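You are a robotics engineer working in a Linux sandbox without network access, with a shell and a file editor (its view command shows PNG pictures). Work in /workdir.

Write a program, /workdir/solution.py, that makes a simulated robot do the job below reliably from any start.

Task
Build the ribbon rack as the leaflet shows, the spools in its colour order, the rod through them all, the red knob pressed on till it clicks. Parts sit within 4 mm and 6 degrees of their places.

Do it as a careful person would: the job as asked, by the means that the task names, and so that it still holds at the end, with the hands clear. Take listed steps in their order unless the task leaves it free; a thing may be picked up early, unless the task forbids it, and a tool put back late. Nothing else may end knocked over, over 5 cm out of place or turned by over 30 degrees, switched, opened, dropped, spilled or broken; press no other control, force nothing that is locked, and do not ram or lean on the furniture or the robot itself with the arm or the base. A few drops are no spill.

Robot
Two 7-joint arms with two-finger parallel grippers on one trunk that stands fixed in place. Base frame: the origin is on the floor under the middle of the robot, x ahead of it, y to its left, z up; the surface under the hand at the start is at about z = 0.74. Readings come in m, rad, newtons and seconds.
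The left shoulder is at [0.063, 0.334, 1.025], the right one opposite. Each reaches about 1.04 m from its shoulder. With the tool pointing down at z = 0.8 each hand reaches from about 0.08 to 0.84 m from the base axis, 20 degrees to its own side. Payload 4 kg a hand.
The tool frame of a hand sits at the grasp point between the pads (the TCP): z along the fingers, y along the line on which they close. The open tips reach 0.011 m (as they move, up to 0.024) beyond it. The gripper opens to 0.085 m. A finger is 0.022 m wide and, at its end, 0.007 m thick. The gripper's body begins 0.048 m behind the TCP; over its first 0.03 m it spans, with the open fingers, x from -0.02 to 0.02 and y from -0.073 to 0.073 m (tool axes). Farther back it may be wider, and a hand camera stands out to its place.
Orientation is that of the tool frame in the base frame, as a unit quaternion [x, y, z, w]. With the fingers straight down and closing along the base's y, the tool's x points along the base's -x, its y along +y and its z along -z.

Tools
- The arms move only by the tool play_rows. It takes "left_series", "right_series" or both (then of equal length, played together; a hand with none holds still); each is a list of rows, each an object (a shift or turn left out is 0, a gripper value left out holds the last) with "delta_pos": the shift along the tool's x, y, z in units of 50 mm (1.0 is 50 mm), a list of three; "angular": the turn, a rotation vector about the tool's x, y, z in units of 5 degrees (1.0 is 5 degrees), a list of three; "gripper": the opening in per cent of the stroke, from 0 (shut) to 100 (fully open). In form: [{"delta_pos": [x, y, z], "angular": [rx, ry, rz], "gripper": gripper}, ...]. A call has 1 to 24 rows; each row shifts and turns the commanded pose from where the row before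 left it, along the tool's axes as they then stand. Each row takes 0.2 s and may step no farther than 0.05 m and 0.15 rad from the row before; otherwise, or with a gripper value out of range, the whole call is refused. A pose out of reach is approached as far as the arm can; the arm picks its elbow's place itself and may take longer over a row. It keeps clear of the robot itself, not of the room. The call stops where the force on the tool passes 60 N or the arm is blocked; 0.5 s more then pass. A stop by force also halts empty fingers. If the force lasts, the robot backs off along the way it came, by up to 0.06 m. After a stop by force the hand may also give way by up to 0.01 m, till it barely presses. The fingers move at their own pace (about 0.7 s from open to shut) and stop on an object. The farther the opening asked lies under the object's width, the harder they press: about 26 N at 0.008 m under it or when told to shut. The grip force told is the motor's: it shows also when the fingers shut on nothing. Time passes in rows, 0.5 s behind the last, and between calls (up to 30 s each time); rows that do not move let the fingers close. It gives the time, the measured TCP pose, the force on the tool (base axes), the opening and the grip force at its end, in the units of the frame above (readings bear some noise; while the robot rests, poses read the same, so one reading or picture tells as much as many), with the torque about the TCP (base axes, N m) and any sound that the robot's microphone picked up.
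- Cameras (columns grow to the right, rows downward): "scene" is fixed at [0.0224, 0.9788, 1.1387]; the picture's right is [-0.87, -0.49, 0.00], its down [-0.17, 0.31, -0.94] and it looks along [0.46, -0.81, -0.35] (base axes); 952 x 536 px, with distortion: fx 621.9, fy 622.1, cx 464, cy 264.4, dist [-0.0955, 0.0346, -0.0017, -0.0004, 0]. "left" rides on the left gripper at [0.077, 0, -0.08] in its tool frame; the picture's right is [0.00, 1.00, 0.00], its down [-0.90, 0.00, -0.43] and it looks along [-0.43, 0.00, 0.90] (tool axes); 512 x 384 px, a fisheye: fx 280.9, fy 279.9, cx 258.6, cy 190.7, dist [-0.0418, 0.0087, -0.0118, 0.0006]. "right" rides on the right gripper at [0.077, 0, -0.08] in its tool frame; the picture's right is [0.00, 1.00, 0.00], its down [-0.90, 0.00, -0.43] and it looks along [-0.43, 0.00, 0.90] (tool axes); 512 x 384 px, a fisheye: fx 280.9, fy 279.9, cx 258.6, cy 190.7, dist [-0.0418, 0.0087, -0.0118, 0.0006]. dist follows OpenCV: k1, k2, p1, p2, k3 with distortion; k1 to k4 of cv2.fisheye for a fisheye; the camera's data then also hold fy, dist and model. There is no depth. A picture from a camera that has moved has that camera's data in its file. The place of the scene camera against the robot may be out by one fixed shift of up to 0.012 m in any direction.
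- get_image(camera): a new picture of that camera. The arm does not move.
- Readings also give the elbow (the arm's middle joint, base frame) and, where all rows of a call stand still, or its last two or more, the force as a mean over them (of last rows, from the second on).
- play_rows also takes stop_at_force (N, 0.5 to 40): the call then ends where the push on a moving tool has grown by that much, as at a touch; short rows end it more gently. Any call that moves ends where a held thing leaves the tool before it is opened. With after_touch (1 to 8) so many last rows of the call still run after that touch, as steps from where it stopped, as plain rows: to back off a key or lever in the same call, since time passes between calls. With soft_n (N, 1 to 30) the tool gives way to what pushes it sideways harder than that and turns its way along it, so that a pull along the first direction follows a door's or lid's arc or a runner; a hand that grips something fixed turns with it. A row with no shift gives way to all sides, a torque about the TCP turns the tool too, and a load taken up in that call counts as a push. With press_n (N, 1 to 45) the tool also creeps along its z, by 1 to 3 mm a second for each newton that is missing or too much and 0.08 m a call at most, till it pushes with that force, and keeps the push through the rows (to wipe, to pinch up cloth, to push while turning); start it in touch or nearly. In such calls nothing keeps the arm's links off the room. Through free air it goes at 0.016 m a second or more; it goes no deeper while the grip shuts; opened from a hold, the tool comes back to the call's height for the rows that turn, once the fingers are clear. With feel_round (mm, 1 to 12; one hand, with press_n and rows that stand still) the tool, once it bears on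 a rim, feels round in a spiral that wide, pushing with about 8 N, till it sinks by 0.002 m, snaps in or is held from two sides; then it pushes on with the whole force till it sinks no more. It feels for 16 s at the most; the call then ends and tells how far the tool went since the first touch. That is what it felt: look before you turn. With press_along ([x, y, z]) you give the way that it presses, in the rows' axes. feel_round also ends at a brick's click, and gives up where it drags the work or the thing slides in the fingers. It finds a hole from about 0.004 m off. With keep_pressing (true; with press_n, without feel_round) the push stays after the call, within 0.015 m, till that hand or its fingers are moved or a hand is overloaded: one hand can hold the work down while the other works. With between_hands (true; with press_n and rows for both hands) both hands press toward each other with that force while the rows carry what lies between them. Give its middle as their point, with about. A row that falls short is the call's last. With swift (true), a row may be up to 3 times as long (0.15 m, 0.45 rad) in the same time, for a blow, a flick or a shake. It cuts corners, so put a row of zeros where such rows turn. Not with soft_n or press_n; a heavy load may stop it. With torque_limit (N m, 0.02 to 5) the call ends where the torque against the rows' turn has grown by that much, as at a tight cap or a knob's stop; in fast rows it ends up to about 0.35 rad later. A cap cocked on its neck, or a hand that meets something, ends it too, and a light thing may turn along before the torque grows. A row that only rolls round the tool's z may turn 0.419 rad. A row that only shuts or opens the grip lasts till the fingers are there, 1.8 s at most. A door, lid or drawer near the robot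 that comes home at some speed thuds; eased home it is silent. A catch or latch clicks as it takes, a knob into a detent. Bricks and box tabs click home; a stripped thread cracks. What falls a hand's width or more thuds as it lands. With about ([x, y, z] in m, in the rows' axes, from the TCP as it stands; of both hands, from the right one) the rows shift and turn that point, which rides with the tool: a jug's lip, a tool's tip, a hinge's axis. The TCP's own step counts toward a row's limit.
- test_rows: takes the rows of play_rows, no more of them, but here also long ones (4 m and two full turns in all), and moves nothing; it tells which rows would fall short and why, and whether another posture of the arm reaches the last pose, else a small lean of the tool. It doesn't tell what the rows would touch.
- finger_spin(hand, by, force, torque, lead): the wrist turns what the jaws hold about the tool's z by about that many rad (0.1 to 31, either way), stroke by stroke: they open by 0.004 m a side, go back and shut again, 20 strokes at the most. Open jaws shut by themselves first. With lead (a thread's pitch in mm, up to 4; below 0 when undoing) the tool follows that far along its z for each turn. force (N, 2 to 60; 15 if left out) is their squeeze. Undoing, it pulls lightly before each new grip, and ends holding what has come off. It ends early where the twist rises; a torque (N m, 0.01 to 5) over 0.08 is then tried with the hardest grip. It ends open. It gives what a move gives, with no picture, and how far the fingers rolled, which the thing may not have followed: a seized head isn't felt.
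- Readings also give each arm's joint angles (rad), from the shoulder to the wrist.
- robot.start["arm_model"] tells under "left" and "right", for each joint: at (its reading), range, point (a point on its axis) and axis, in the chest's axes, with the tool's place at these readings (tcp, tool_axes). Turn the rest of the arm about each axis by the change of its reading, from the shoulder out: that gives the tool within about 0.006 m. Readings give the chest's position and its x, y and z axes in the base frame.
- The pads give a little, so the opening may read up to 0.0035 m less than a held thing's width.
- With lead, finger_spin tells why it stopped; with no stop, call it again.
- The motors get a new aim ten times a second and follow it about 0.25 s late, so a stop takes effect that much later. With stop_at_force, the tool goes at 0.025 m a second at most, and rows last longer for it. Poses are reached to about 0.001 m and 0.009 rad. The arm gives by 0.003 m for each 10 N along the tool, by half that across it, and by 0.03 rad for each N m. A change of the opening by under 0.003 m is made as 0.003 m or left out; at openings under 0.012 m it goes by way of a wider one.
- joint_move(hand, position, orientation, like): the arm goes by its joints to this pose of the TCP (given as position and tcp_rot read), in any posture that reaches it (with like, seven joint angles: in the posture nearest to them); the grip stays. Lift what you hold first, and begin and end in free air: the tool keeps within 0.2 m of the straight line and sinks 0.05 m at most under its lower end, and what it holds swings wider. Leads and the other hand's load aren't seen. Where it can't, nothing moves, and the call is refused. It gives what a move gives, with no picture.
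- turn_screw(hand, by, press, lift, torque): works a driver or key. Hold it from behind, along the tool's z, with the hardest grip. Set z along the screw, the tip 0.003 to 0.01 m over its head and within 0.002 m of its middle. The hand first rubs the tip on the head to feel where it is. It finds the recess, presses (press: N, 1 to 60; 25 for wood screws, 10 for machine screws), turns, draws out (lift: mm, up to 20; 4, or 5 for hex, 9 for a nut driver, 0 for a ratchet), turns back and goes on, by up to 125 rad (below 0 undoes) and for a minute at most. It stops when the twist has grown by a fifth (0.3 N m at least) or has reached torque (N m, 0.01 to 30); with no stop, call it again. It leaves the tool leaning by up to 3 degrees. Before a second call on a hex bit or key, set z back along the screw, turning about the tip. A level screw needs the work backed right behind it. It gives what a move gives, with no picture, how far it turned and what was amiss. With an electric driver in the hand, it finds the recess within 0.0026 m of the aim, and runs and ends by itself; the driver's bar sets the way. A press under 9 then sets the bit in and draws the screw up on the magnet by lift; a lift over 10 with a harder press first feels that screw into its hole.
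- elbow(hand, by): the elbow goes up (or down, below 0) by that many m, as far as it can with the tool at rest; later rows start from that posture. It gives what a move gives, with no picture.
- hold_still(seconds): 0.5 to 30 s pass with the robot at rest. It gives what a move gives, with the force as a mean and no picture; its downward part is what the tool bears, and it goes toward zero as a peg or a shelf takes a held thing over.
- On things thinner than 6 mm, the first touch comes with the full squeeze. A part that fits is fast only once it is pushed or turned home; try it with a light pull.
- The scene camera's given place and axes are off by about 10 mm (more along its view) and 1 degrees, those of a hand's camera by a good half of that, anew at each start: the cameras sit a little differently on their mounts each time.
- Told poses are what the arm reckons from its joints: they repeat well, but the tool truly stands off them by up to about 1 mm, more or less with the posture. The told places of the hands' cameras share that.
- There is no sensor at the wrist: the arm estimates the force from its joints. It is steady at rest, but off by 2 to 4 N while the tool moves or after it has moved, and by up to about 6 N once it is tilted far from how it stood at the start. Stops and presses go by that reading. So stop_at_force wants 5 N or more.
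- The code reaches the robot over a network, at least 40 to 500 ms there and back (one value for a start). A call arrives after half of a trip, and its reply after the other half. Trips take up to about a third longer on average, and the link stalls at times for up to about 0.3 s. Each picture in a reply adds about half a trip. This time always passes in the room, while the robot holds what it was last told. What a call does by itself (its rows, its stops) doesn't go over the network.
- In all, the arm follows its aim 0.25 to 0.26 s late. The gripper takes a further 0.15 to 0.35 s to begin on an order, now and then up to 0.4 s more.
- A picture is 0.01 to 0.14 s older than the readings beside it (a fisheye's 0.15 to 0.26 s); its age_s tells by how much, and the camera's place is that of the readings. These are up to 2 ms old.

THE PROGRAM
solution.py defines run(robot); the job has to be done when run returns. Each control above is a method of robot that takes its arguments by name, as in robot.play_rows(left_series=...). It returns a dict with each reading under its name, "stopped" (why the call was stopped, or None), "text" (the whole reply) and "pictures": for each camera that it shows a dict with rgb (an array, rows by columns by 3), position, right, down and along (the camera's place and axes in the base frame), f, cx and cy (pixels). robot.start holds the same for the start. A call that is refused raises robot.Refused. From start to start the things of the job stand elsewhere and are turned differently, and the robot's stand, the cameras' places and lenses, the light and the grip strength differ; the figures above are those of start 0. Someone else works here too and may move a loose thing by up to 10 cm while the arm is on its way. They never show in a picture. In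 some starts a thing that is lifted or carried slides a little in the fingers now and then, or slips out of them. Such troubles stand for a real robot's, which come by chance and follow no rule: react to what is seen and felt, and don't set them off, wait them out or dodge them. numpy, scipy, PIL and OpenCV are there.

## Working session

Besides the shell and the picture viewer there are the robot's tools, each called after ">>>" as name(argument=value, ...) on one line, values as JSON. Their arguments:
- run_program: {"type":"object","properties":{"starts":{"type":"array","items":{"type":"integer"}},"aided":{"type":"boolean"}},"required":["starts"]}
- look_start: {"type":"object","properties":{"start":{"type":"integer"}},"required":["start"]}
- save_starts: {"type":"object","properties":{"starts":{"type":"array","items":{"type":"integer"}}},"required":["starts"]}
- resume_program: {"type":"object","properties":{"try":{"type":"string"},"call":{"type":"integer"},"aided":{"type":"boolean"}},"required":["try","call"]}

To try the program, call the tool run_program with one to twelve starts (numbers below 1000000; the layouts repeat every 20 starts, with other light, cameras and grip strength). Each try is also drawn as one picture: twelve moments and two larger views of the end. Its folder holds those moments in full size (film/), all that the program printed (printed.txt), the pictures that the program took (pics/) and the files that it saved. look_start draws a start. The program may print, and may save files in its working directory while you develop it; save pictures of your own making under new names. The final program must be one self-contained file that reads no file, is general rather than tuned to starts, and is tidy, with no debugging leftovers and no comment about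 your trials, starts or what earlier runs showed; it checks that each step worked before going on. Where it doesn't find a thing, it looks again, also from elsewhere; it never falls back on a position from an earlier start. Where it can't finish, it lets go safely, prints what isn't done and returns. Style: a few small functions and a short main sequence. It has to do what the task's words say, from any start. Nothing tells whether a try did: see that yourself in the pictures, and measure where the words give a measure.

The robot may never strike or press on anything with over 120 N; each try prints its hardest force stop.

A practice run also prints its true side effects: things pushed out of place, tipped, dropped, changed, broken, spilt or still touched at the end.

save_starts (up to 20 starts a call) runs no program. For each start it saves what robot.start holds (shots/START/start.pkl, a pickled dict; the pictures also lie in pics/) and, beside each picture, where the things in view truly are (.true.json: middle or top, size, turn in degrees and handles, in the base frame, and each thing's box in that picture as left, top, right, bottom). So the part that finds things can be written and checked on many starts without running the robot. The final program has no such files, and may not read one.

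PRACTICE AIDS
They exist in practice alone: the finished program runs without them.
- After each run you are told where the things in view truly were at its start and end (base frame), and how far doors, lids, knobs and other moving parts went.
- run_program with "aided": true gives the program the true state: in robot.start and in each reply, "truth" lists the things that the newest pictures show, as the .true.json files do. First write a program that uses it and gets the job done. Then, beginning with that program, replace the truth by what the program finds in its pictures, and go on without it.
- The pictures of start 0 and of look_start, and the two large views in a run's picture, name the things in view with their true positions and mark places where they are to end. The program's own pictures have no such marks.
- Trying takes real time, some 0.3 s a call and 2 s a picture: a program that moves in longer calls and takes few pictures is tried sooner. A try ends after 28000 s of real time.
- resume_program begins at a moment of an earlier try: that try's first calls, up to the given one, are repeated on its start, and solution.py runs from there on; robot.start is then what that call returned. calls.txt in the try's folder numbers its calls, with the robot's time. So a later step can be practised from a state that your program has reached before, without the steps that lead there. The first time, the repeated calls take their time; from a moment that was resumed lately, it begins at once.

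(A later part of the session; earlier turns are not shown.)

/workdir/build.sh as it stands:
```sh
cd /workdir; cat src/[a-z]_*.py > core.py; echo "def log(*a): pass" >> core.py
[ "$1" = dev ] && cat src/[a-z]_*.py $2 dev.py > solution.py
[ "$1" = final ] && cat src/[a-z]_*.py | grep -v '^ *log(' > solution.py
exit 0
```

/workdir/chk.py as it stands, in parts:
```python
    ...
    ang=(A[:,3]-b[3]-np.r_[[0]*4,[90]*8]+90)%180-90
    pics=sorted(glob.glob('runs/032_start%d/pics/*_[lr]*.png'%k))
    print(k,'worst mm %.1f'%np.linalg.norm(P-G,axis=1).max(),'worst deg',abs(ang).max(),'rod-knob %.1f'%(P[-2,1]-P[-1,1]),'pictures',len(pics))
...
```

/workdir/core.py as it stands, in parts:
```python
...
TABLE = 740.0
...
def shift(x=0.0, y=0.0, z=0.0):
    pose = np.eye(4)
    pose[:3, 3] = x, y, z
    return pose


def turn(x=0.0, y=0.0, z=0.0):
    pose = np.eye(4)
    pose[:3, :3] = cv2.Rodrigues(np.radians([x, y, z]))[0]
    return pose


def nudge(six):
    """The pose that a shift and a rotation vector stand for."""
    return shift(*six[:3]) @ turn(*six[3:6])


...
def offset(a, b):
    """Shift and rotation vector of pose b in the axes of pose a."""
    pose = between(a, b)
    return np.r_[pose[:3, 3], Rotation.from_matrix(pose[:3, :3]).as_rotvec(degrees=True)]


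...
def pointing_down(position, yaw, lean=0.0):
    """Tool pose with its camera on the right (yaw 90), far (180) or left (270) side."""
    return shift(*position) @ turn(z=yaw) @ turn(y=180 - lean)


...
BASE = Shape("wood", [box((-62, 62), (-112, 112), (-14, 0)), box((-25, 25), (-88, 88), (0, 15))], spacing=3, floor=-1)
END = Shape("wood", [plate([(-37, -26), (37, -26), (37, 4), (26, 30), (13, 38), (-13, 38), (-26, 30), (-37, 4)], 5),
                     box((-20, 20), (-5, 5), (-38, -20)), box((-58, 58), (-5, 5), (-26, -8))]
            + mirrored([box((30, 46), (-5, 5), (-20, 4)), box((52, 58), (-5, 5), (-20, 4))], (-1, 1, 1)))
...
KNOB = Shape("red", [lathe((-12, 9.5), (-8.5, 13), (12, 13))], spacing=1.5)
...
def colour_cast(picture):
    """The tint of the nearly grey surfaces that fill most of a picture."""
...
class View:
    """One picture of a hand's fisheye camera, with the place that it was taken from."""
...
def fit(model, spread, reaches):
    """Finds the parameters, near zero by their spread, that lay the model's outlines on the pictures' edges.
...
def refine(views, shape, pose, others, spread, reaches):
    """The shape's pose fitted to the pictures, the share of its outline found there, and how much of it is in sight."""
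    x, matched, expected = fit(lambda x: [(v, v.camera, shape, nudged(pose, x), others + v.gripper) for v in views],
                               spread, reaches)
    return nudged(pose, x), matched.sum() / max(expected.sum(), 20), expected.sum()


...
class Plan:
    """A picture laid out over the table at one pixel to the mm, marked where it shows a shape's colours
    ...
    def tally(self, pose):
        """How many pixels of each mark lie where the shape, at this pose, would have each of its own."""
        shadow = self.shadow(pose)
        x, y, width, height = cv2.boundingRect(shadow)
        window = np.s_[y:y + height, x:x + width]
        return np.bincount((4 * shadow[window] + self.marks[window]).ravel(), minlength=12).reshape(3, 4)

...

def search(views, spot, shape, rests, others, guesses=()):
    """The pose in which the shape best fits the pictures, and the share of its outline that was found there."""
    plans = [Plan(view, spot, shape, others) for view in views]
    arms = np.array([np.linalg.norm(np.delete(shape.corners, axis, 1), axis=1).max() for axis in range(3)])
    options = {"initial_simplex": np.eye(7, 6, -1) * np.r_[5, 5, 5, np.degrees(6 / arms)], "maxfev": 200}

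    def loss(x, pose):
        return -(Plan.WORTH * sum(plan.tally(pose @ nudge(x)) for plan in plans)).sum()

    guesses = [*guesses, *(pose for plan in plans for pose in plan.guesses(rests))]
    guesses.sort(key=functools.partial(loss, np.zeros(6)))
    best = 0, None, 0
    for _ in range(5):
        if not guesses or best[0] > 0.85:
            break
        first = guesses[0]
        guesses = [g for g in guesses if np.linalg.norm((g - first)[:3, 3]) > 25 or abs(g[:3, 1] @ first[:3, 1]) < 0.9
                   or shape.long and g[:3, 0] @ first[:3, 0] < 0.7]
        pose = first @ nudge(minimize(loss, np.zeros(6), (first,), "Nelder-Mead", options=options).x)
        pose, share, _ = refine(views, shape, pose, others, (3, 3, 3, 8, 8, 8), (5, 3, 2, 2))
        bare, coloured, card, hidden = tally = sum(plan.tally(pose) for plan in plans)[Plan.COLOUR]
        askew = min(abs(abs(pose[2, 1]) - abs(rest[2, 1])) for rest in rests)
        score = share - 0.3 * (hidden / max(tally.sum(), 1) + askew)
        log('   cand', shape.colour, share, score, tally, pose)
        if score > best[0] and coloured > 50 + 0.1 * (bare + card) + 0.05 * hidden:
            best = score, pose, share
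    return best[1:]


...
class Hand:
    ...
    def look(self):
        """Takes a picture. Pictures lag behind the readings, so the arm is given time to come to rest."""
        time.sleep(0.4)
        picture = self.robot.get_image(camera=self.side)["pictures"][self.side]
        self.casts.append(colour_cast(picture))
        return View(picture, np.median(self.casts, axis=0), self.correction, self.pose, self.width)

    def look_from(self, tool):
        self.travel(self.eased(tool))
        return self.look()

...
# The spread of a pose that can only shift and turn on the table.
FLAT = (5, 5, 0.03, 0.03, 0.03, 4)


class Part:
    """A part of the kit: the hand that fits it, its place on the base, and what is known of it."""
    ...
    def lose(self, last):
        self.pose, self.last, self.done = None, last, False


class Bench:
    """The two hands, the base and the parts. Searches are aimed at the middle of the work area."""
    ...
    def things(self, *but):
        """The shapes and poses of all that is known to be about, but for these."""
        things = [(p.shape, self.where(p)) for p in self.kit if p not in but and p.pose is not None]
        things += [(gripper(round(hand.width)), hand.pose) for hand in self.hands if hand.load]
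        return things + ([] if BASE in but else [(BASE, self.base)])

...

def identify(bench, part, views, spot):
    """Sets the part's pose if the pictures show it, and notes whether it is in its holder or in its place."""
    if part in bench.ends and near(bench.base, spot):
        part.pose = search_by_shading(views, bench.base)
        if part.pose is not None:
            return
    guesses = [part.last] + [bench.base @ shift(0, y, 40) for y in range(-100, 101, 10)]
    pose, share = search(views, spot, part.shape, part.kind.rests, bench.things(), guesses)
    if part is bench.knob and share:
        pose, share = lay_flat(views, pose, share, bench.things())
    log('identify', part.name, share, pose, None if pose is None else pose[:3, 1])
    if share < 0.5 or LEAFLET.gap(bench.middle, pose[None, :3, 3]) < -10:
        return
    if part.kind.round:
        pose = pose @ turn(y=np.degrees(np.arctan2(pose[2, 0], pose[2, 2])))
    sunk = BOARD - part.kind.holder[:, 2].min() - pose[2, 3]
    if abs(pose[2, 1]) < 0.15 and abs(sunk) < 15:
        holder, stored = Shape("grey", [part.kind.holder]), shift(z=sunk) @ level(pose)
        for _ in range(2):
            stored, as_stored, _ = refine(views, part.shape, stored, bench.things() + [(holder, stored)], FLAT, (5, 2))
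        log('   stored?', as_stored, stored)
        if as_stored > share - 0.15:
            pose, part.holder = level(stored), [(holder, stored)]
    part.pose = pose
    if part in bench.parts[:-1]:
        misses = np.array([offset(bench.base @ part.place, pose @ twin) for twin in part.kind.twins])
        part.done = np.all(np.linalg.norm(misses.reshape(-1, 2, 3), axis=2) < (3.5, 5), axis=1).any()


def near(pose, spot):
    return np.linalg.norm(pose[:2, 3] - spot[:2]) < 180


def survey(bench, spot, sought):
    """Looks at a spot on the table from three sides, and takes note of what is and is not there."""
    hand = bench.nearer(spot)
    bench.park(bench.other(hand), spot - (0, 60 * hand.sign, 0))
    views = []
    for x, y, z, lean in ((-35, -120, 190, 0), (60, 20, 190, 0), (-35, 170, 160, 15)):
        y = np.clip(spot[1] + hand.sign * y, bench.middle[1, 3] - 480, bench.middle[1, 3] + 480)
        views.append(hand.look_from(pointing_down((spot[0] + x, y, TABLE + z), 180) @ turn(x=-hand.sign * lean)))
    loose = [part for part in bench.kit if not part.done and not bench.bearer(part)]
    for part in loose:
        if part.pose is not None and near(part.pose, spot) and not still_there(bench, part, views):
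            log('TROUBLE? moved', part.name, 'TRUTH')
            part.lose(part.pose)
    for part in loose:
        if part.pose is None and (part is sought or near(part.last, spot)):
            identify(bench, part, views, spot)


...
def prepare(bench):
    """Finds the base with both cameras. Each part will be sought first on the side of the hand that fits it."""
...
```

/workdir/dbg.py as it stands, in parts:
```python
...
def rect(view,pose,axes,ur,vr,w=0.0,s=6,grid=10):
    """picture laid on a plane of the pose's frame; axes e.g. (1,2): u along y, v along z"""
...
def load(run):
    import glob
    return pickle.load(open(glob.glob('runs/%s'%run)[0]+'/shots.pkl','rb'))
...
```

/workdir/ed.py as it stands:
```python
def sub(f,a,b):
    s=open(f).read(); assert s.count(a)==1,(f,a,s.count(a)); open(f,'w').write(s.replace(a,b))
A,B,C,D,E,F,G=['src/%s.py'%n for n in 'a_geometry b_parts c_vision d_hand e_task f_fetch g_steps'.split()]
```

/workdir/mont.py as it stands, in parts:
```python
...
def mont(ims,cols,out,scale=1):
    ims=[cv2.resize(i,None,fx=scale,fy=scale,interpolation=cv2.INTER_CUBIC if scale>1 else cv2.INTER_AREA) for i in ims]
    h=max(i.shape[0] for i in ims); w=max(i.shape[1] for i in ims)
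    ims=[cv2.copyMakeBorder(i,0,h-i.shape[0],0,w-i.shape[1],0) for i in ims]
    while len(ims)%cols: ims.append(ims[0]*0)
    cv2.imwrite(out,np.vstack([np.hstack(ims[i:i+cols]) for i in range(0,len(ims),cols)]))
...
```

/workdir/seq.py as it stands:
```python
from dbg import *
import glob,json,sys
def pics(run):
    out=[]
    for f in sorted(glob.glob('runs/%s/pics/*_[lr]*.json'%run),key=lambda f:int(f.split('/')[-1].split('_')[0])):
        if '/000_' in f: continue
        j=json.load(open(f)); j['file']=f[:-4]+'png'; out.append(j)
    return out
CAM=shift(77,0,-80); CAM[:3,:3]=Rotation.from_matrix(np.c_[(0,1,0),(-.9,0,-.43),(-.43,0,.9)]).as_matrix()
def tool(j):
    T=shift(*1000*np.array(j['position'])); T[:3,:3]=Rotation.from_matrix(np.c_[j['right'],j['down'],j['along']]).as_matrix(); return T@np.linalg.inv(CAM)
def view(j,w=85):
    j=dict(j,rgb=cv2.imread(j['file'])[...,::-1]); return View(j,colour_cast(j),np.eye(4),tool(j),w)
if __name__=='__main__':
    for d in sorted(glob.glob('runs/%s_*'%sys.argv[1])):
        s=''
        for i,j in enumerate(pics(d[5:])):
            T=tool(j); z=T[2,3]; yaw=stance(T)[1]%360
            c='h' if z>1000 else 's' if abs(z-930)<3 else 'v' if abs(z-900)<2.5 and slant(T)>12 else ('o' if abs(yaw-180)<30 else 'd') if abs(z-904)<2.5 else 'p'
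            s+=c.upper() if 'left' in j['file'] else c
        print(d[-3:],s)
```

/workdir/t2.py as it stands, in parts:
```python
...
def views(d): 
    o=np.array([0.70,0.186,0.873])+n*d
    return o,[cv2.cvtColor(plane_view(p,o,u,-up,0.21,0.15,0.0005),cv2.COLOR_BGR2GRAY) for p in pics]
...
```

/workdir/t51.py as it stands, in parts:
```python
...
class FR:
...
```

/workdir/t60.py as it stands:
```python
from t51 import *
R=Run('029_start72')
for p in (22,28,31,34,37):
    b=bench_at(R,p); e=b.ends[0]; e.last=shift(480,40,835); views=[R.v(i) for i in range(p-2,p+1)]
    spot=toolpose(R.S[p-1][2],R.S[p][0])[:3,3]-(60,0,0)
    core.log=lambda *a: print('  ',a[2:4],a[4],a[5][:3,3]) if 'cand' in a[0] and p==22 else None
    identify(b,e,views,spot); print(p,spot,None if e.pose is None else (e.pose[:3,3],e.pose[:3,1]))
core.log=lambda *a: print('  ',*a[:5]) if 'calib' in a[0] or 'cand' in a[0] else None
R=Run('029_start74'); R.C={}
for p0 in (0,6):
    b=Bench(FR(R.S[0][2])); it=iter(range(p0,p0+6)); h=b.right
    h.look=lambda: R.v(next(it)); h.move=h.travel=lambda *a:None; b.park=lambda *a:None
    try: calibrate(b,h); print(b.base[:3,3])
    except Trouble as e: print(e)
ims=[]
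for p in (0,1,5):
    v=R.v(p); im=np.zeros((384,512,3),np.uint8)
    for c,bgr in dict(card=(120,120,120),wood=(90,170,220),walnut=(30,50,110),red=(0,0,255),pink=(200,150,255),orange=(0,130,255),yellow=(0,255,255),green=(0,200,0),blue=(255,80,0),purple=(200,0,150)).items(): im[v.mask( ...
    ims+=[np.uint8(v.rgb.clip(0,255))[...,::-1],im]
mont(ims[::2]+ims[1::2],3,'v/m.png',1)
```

```bash
cd /workdir && cat > t66.py <<'EOF'
from seq import *
P=pics('032_start216'); V=[view(j) for j in P[-2:]]
base=shift(489,8,754)@turn(z=3); knob=base@shift(0,-115,29.5); ends=[(END,base@shift(0,y,26)) for y in (-96,96)]
for v in V:
    x,m,e=fit(lambda x:[(v,v.told@nudge(x),BASE,base,ends+[(KNOB,knob)]+v.gripper)],[8,8,8,.7,.7,.7],(25,20,12,6,3,2,2)); v.camera=v.told@nudge(x); print('base',m,e)
p,share,n=refine(V,KNOB,knob,ends+[(BASE,base)],(3,3,3,8,8,8),(6,3,2,2)); print('knob',offset(knob,p),share,n)
ims=[cv2.resize(rect(v,base,(1,0),(-150,-70),(-30,30),29.5,s=5),(400,300)) for v in V]
for run,idx in ((206,(23,25,27,78,79,82)),(212,(67,68)),(215,(79,80)),(214,(45,48)),(217,(45,48))):
    P=pics('032_start%d'%run)
    for i in idx:
        im=cv2.resize(cv2.imread(P[i]['file']),(400,300),interpolation=cv2.INTER_AREA); cv2.putText(im,'%d p%d'%(run,i),(4,20),0,0.6,(0,255,255),2); ims.append(im)
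mont(ims,4,'v/m.png',1)
EOF
OMP_NUM_THREADS=1 python t66.py
```

```text
base [98] [161]
base [31] [96]
knob [ 0.31  0.01 -0.49 -2.11  0.05  0.18] 0.8 45
```

View /workdir/v/m.png

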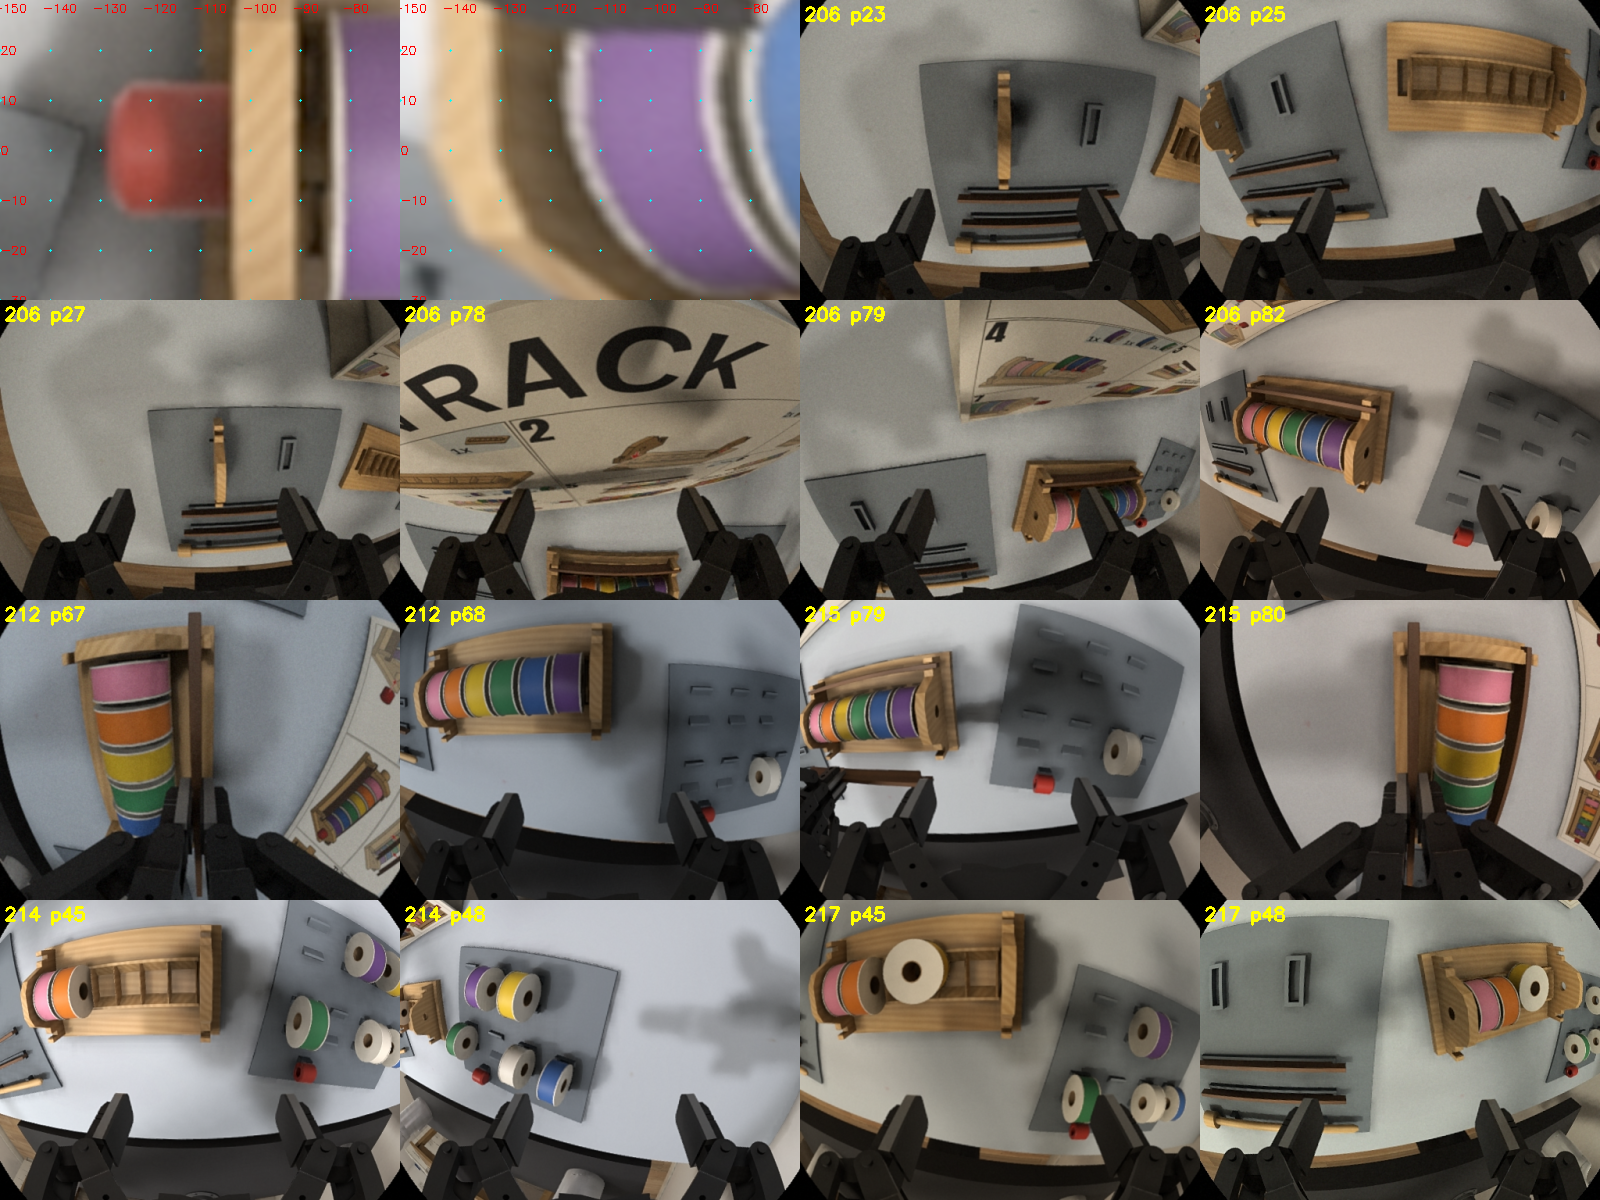

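```bash
cd /workdir && cat > t67.py <<'EOF'
from seq import *
P=pics('032_start206'); ims=[]
for i in range(68,91): print(i,P[i]['file'].split('/')[-1],tool(P[i])[:3,3].round(),end=' | ')
for i in (70,73,74,75,76,77,84,87):
    im=cv2.resize(cv2.imread(P[i]['file']),(400,300),interpolation=cv2.INTER_AREA); cv2.putText(im,'p%d'%i,(4,20),0,0.6,(0,255,255),2); ims.append(im)
mont(ims,4,'v/m.png',1)
L=[l.split() for l in open('runs/032_start206/calls.txt')]; G=[k for k,l in enumerate(L) if l[-1]=='get_image']
print(); print([(l[1],l[-1][0]) for l in L[G[73]:G[78]]])
EOF
OMP_NUM_THREADS=1 python t67.py
```

```text
68 328_left.png [510. 180. 904.] | 69 331_left.png [474. 382. 864.] | 70 333_left.png [475. 384. 822.] | 71 341_right.png [ 587. -102.  905.] | 72 343_right.png [498. -88. 904.] | 73 344_left.png [594.  85. 859.] | 74 362_left.png [509. 178. 904.] | 75 363_left.png [509. 178. 904.] | 76 364_left.png [509. 178. 904.] | 77 368_left.png [684. -39. 929.] | 78 370_left.png [779. 102. 930.] | 79 372_left.png [685. 251. 900.] | 80 375_right.png [557. 197. 932.] | 81 377_right.png [655.  57. 930.] | 82 379_right.png [560. -93. 901.] | 83 382_left.png [397. 247. 930.] | 84 385_left.png [492. 387. 930.] | 85 387_left.png [396. 537. 900.] | 86 389_left.png [431. 381. 863.] | 87 391_left.png [431. 382. 822.] | 88 399_right.png [ 587. -101.  904.] | 89 401_right.png [498. -89. 904.] | 90 402_left.png [498.  99. 860.] | 
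[('518.6', 'g'), ('521.8', 'p'), ('522.9', 'p'), ('523.9', 'p'), ('526.2', 'p'), ('527.1', 'p'), ('528.0', 'p'), ('528.8', 'p'), ('529.7', 'p'), ('530.6', 'p'), ('531.4', 'p'), ('534.5', 'p'), ('536.2', 'p'), ('537.7', 'p'), ('539.2', 'p'), ('540.0', 'p'), ('543.1', 'p'), ('543.7', 'g'), ('545.5', 'g'), ('547.4', 'g'), ('549.6', 'p'), ('551.7', 'p'), ('552.3', 'g'), ('554.1', 'p')]
```

View /workdir/v/m.png

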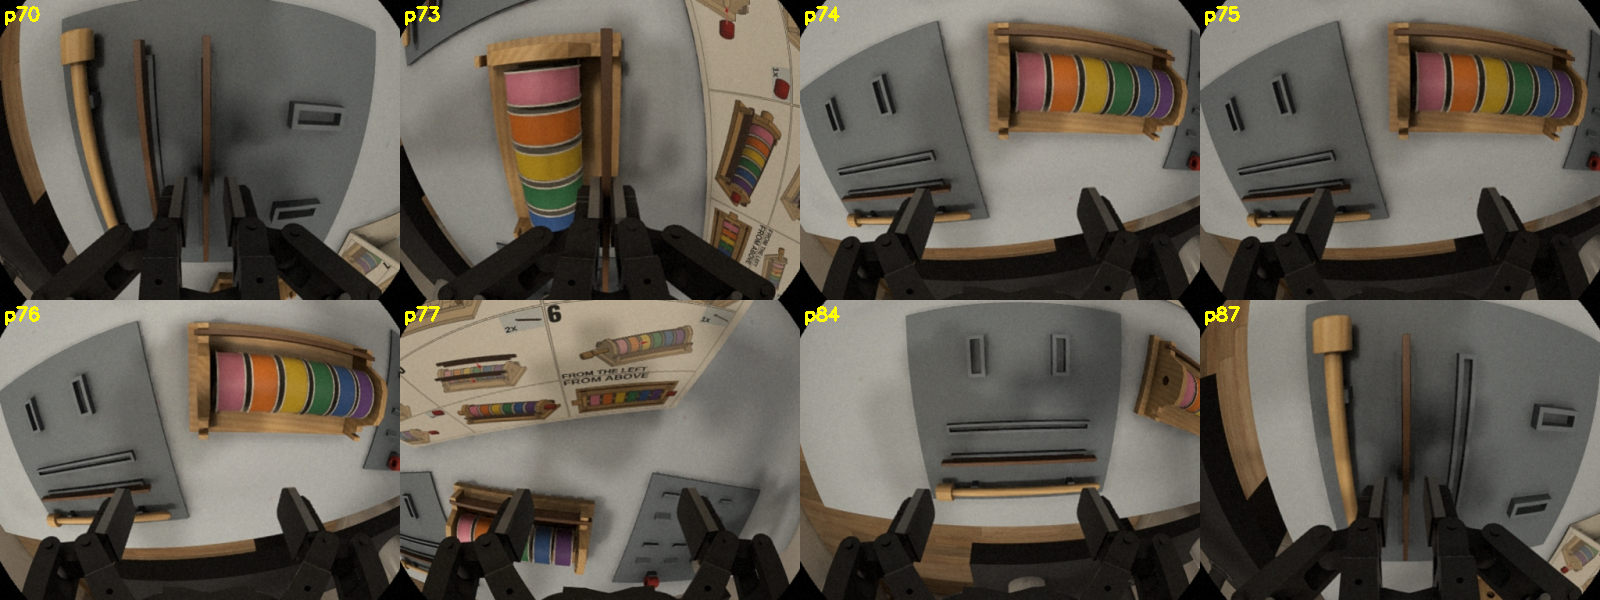

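```bash
cd /workdir && cat > t68.py <<'EOF'
from seq import *
import core
from t51 import FR
def replay(run):
    P=pics(run); rd=dict(pickle.load(open('shots/1000/start.pkl','rb'))); b=Bench(FR(rd)); b.park=lambda *a:None
    b.k=0
    for h in b.hands:
        def look(h=h):
            j=dict(P[b.k],rgb=cv2.imread(P[b.k]['file'])[...,::-1]); b.k+=1; assert h.side in j['file']
            h.casts.append(colour_cast(j)); return View(j,np.median(h.casts,axis=0),h.correction,tool(j),85)
        h.look=look; h.move=h.travel=h.unwind=lambda *a:None
    prepare(b); return b
if __name__=='__main__':
    b=replay('032_start206')
    def lg(*a):
        if 'cand' in a[0] and a[1]=='walnut': print('   cand %.2f %.2f'%a[2:4],a[4],a[5][:3,3],a[5][:3,1])
        elif a[0]=='identify': print(a[1],'%.2f'%a[2],None if a[3] is None else a[3][:3,3])
        elif 'moved' in a[0]: print(a[:2])
    core.log=lg
    b.k=13; survey(b,b.ends[0].last[:3,3],b.ends[0])
    b.ends[0].done=True; b.ends[1].lose(b.ends[1].pose)
    b.k=26; survey(b,b.ends[1].last[:3,3],b.ends[1])
EOF
OMP_NUM_THREADS=1 python t68.py
```

```text
right end 0.81 [569.93 320.51 785.44]
left end 0.78 [566.48 420.34 785.41]
   cand 0.91 0.91 [1686 6069    0    0] [474.4  367.52 757.92] [-0.04  1.   -0.  ]
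far bar 0.91 [474.4  367.52 757.92]
   cand 0.00 -0.31 [   0    7    0 3090] [536.5   65.94 795.  ] [ 0.14  0.99 -0.02]
   cand 0.01 0.00 [0 0 0 0] [530.23 -23.96 793.89] [ 0.15  0.99 -0.02]
   cand 0.01 -0.29 [ 0  0  0 85] [534.77   5.62 793.98] [ 0.16  0.99 -0.  ]
   cand 0.00 -0.30 [  0   1   0 646] [544.15  34.54 794.  ] [0.15 0.99 0.  ]
   cand 0.00 -0.32 [   0   16    0 2315] [539.16  87.63 800.75] [0.1  0.99 0.09]
near bar 0.00 None
rod 0.83 [383.61 364.85 764.52]
left end 0.83 [567.01 420.93 785.36]
   cand 0.01 -0.29 [   0   15    0 2043] [554.73 101.69 795.24] [ 0.17  0.98 -0.  ]
   cand 0.02 0.01 [0 0 0 0] [529.6  -23.97 794.15] [0.1  0.99 0.01]
   cand 0.01 0.01 [0 0 0 0] [535.02   5.58 793.95] [ 0.15  0.99 -0.  ]
   cand 0.01 0.00 [0 0 0 0] [539.4   35.26 793.97] [0.14 0.99 0.  ]
   cand 0.00 -0.30 [  0   1   0 240] [543.89  64.92 798.97] [0.13 0.99 0.  ]
near bar 0.00 None
```

```bash
cd /workdir && cat > e6.py <<'EOF'
from ed import *
sub(C, '''def search(views, spot, shape, rests, others, guesses=()):''', '''def search(views, spot, shape, rests, others, hints=()):''')
sub(C, '''    def loss(x, pose):
        return -(Plan.WORTH * sum(plan.tally(pose @ nudge(x)) for plan in plans)).sum()

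    guesses = [*guesses, *(pose for plan in plans for pose in plan.guesses(rests))]
''', '''    def tally(pose):
        return sum(plan.tally(pose) for plan in plans)

    def loss(x, pose):
        return -(Plan.WORTH * tally(pose @ nudge(x))).sum()

    guesses = [pose for pose in hints if tally(pose)[Plan.COLOUR, Plan.COLOUR] > 100]
    guesses += [pose for plan in plans for pose in plan.guesses(rests)]
''')
sub(C, '''hidden = tally = sum(plan.tally(pose) for plan in plans)[Plan.COLOUR]''', '''hidden = marks = tally(pose)[Plan.COLOUR]''')
sub(C, 'hidden / max(tally.sum(), 1)', 'hidden / max(marks.sum(), 1)')
sub(C, 'share, score, tally, pose)', 'share, score, marks, pose)')
sub(E, '''    guesses = [part.last] + [bench.base @ shift(0, y, 40) for y in range(-100, 101, 10)]
    pose, share = search(views, spot, part.shape, part.kind.rests, bench.things(), guesses)
''', '''    hints = [part.last] + [bench.base @ shift(0, y, 40) for y in range(-100, 101, 10) if not part.shape.long]
    pose, share = search(views, spot, part.shape, part.kind.rests, bench.things(), hints)
''')
sub(E, '''        y = np.clip(spot[1] + hand.sign * y, bench.middle[1, 3] - 480, bench.middle[1, 3] + 480)
        views.append(hand.look_from(pointing_down((spot[0] + x, y, TABLE + z), 180) @ turn(x=-hand.sign * lean)))
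''', '''        x, y = np.clip(spot[:2] + (x, hand.sign * y), *bench.middle[:2, 3] + FREE_AIR)
        views.append(hand.look_from(pointing_down((x, y, TABLE + z), 180) @ turn(x=-hand.sign * lean)))
''')
sub(E, '''FLAT = (5, 5, 0.03, 0.03, 0.03, 4)
''', '''FLAT = (5, 5, 0.03, 0.03, 0.03, 4)
# How far from the middle of the work area a searching hand may go, to stay clear of the leaflet and the walls.
FREE_AIR = np.array([(-250, -480), (130, 480)])
''')
sub(E, '''            identify(bench, part, views, spot)

''', '''            identify(bench, part, views, spot)
            if part is not sought and part.pose is not None and not near(part.pose, spot):
                part.lose(part.last)

''')
EOF
python e6.py && sh build.sh && cat > t69.py <<'EOF'
from t68 import *
for k in sys.argv[1:]:
    b=replay('032_start'+k); P=pics('032_start'+k); t0=time.process_time()
    b.k=13; survey(b,b.ends[0].last[:3,3],b.ends[0])
    for e in b.ends: e.done=True
    b.k=next(i for i,j in enumerate(P) if 'right' in j['file'] and abs(tool(j)[2,3]-930)<3); survey(b,b.parts[2].last[:3,3],b.parts[2])
    print(k,'missing',[p.name for p in b.kit if p.pose is None],'no holder',[p.name for p in b.kit if not p.holder],'%.0fs'%(time.process_time()-t0))
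EOF
export OMP_NUM_THREADS=1; (python t69.py 206 207 208 209 210 211 > a.txt 2>&1 &) ; python t69.py 212 213 214 215 216 217; python t60.py | cut -c1-150 | grep -v "^  "; cat a.txt
python - <<'EOF'
for run,i in ((212,67),(215,77),(206,24),(214,44),(217,44)):
    L=[l.split() for l in open('runs/032_start%d/calls.txt'%run)]; G=[k for k,l in enumerate(L) if l[-1]=='get_image']
    print(run,[G[j+1]-G[j]-1 for j in range(i-3,i+4)])
EOF
```

```text
212 missing [] no holder [] 23s
213 missing [] no holder [] 24s
214 missing [] no holder [] 22s
215 missing [] no holder [] 20s
216 missing [] no holder [] 24s
217 missing [] no holder [] 28s
22 [488.6  17.7 929.2] (array([479.05,  66.19, 798.17]), array([-0.18,  0.98,  0.02]))
28 [521.6 113.4 930.5] (array([478.91,  65.31, 797.07]), array([-0.16,  0.99, -0.  ]))
31 [663.5 -38.9 929. ] None
34 [522.1 -97.4 930.2] None
37 [361.9 112.6 929. ] (array([346.59, 377.81, 787.28]), array([ 0.96, -0.01, -0.28]))
[444.43  61.52 754.  ]
[444.35  61.56 754.  ]
206 missing [] no holder [] 24s
207 missing [] no holder [] 21s
208 missing [] no holder [] 22s
209 missing [] no holder [] 26s
210 missing [] no holder [] 24s
211 missing [] no holder [] 28s
212 [9, 1, 0, 14, 4, 1, 0]
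215 [0, 1, 1, 8, 1, 0, 10]
206 [1, 1, 1, 7, 1, 1, 1]
214 [1, 1, 1, 6, 1, 1, 1]
217 [1, 1, 1, 11, 2, 1, 1]
```

```bash
cd /workdir && sh build.sh final && python -c "import solution" && python lint.py && awk 'length>120' solution.py && cp solution.py final_033.py && rm -rf src_033 && cp -r src src_033
```

```text
(no output)
```

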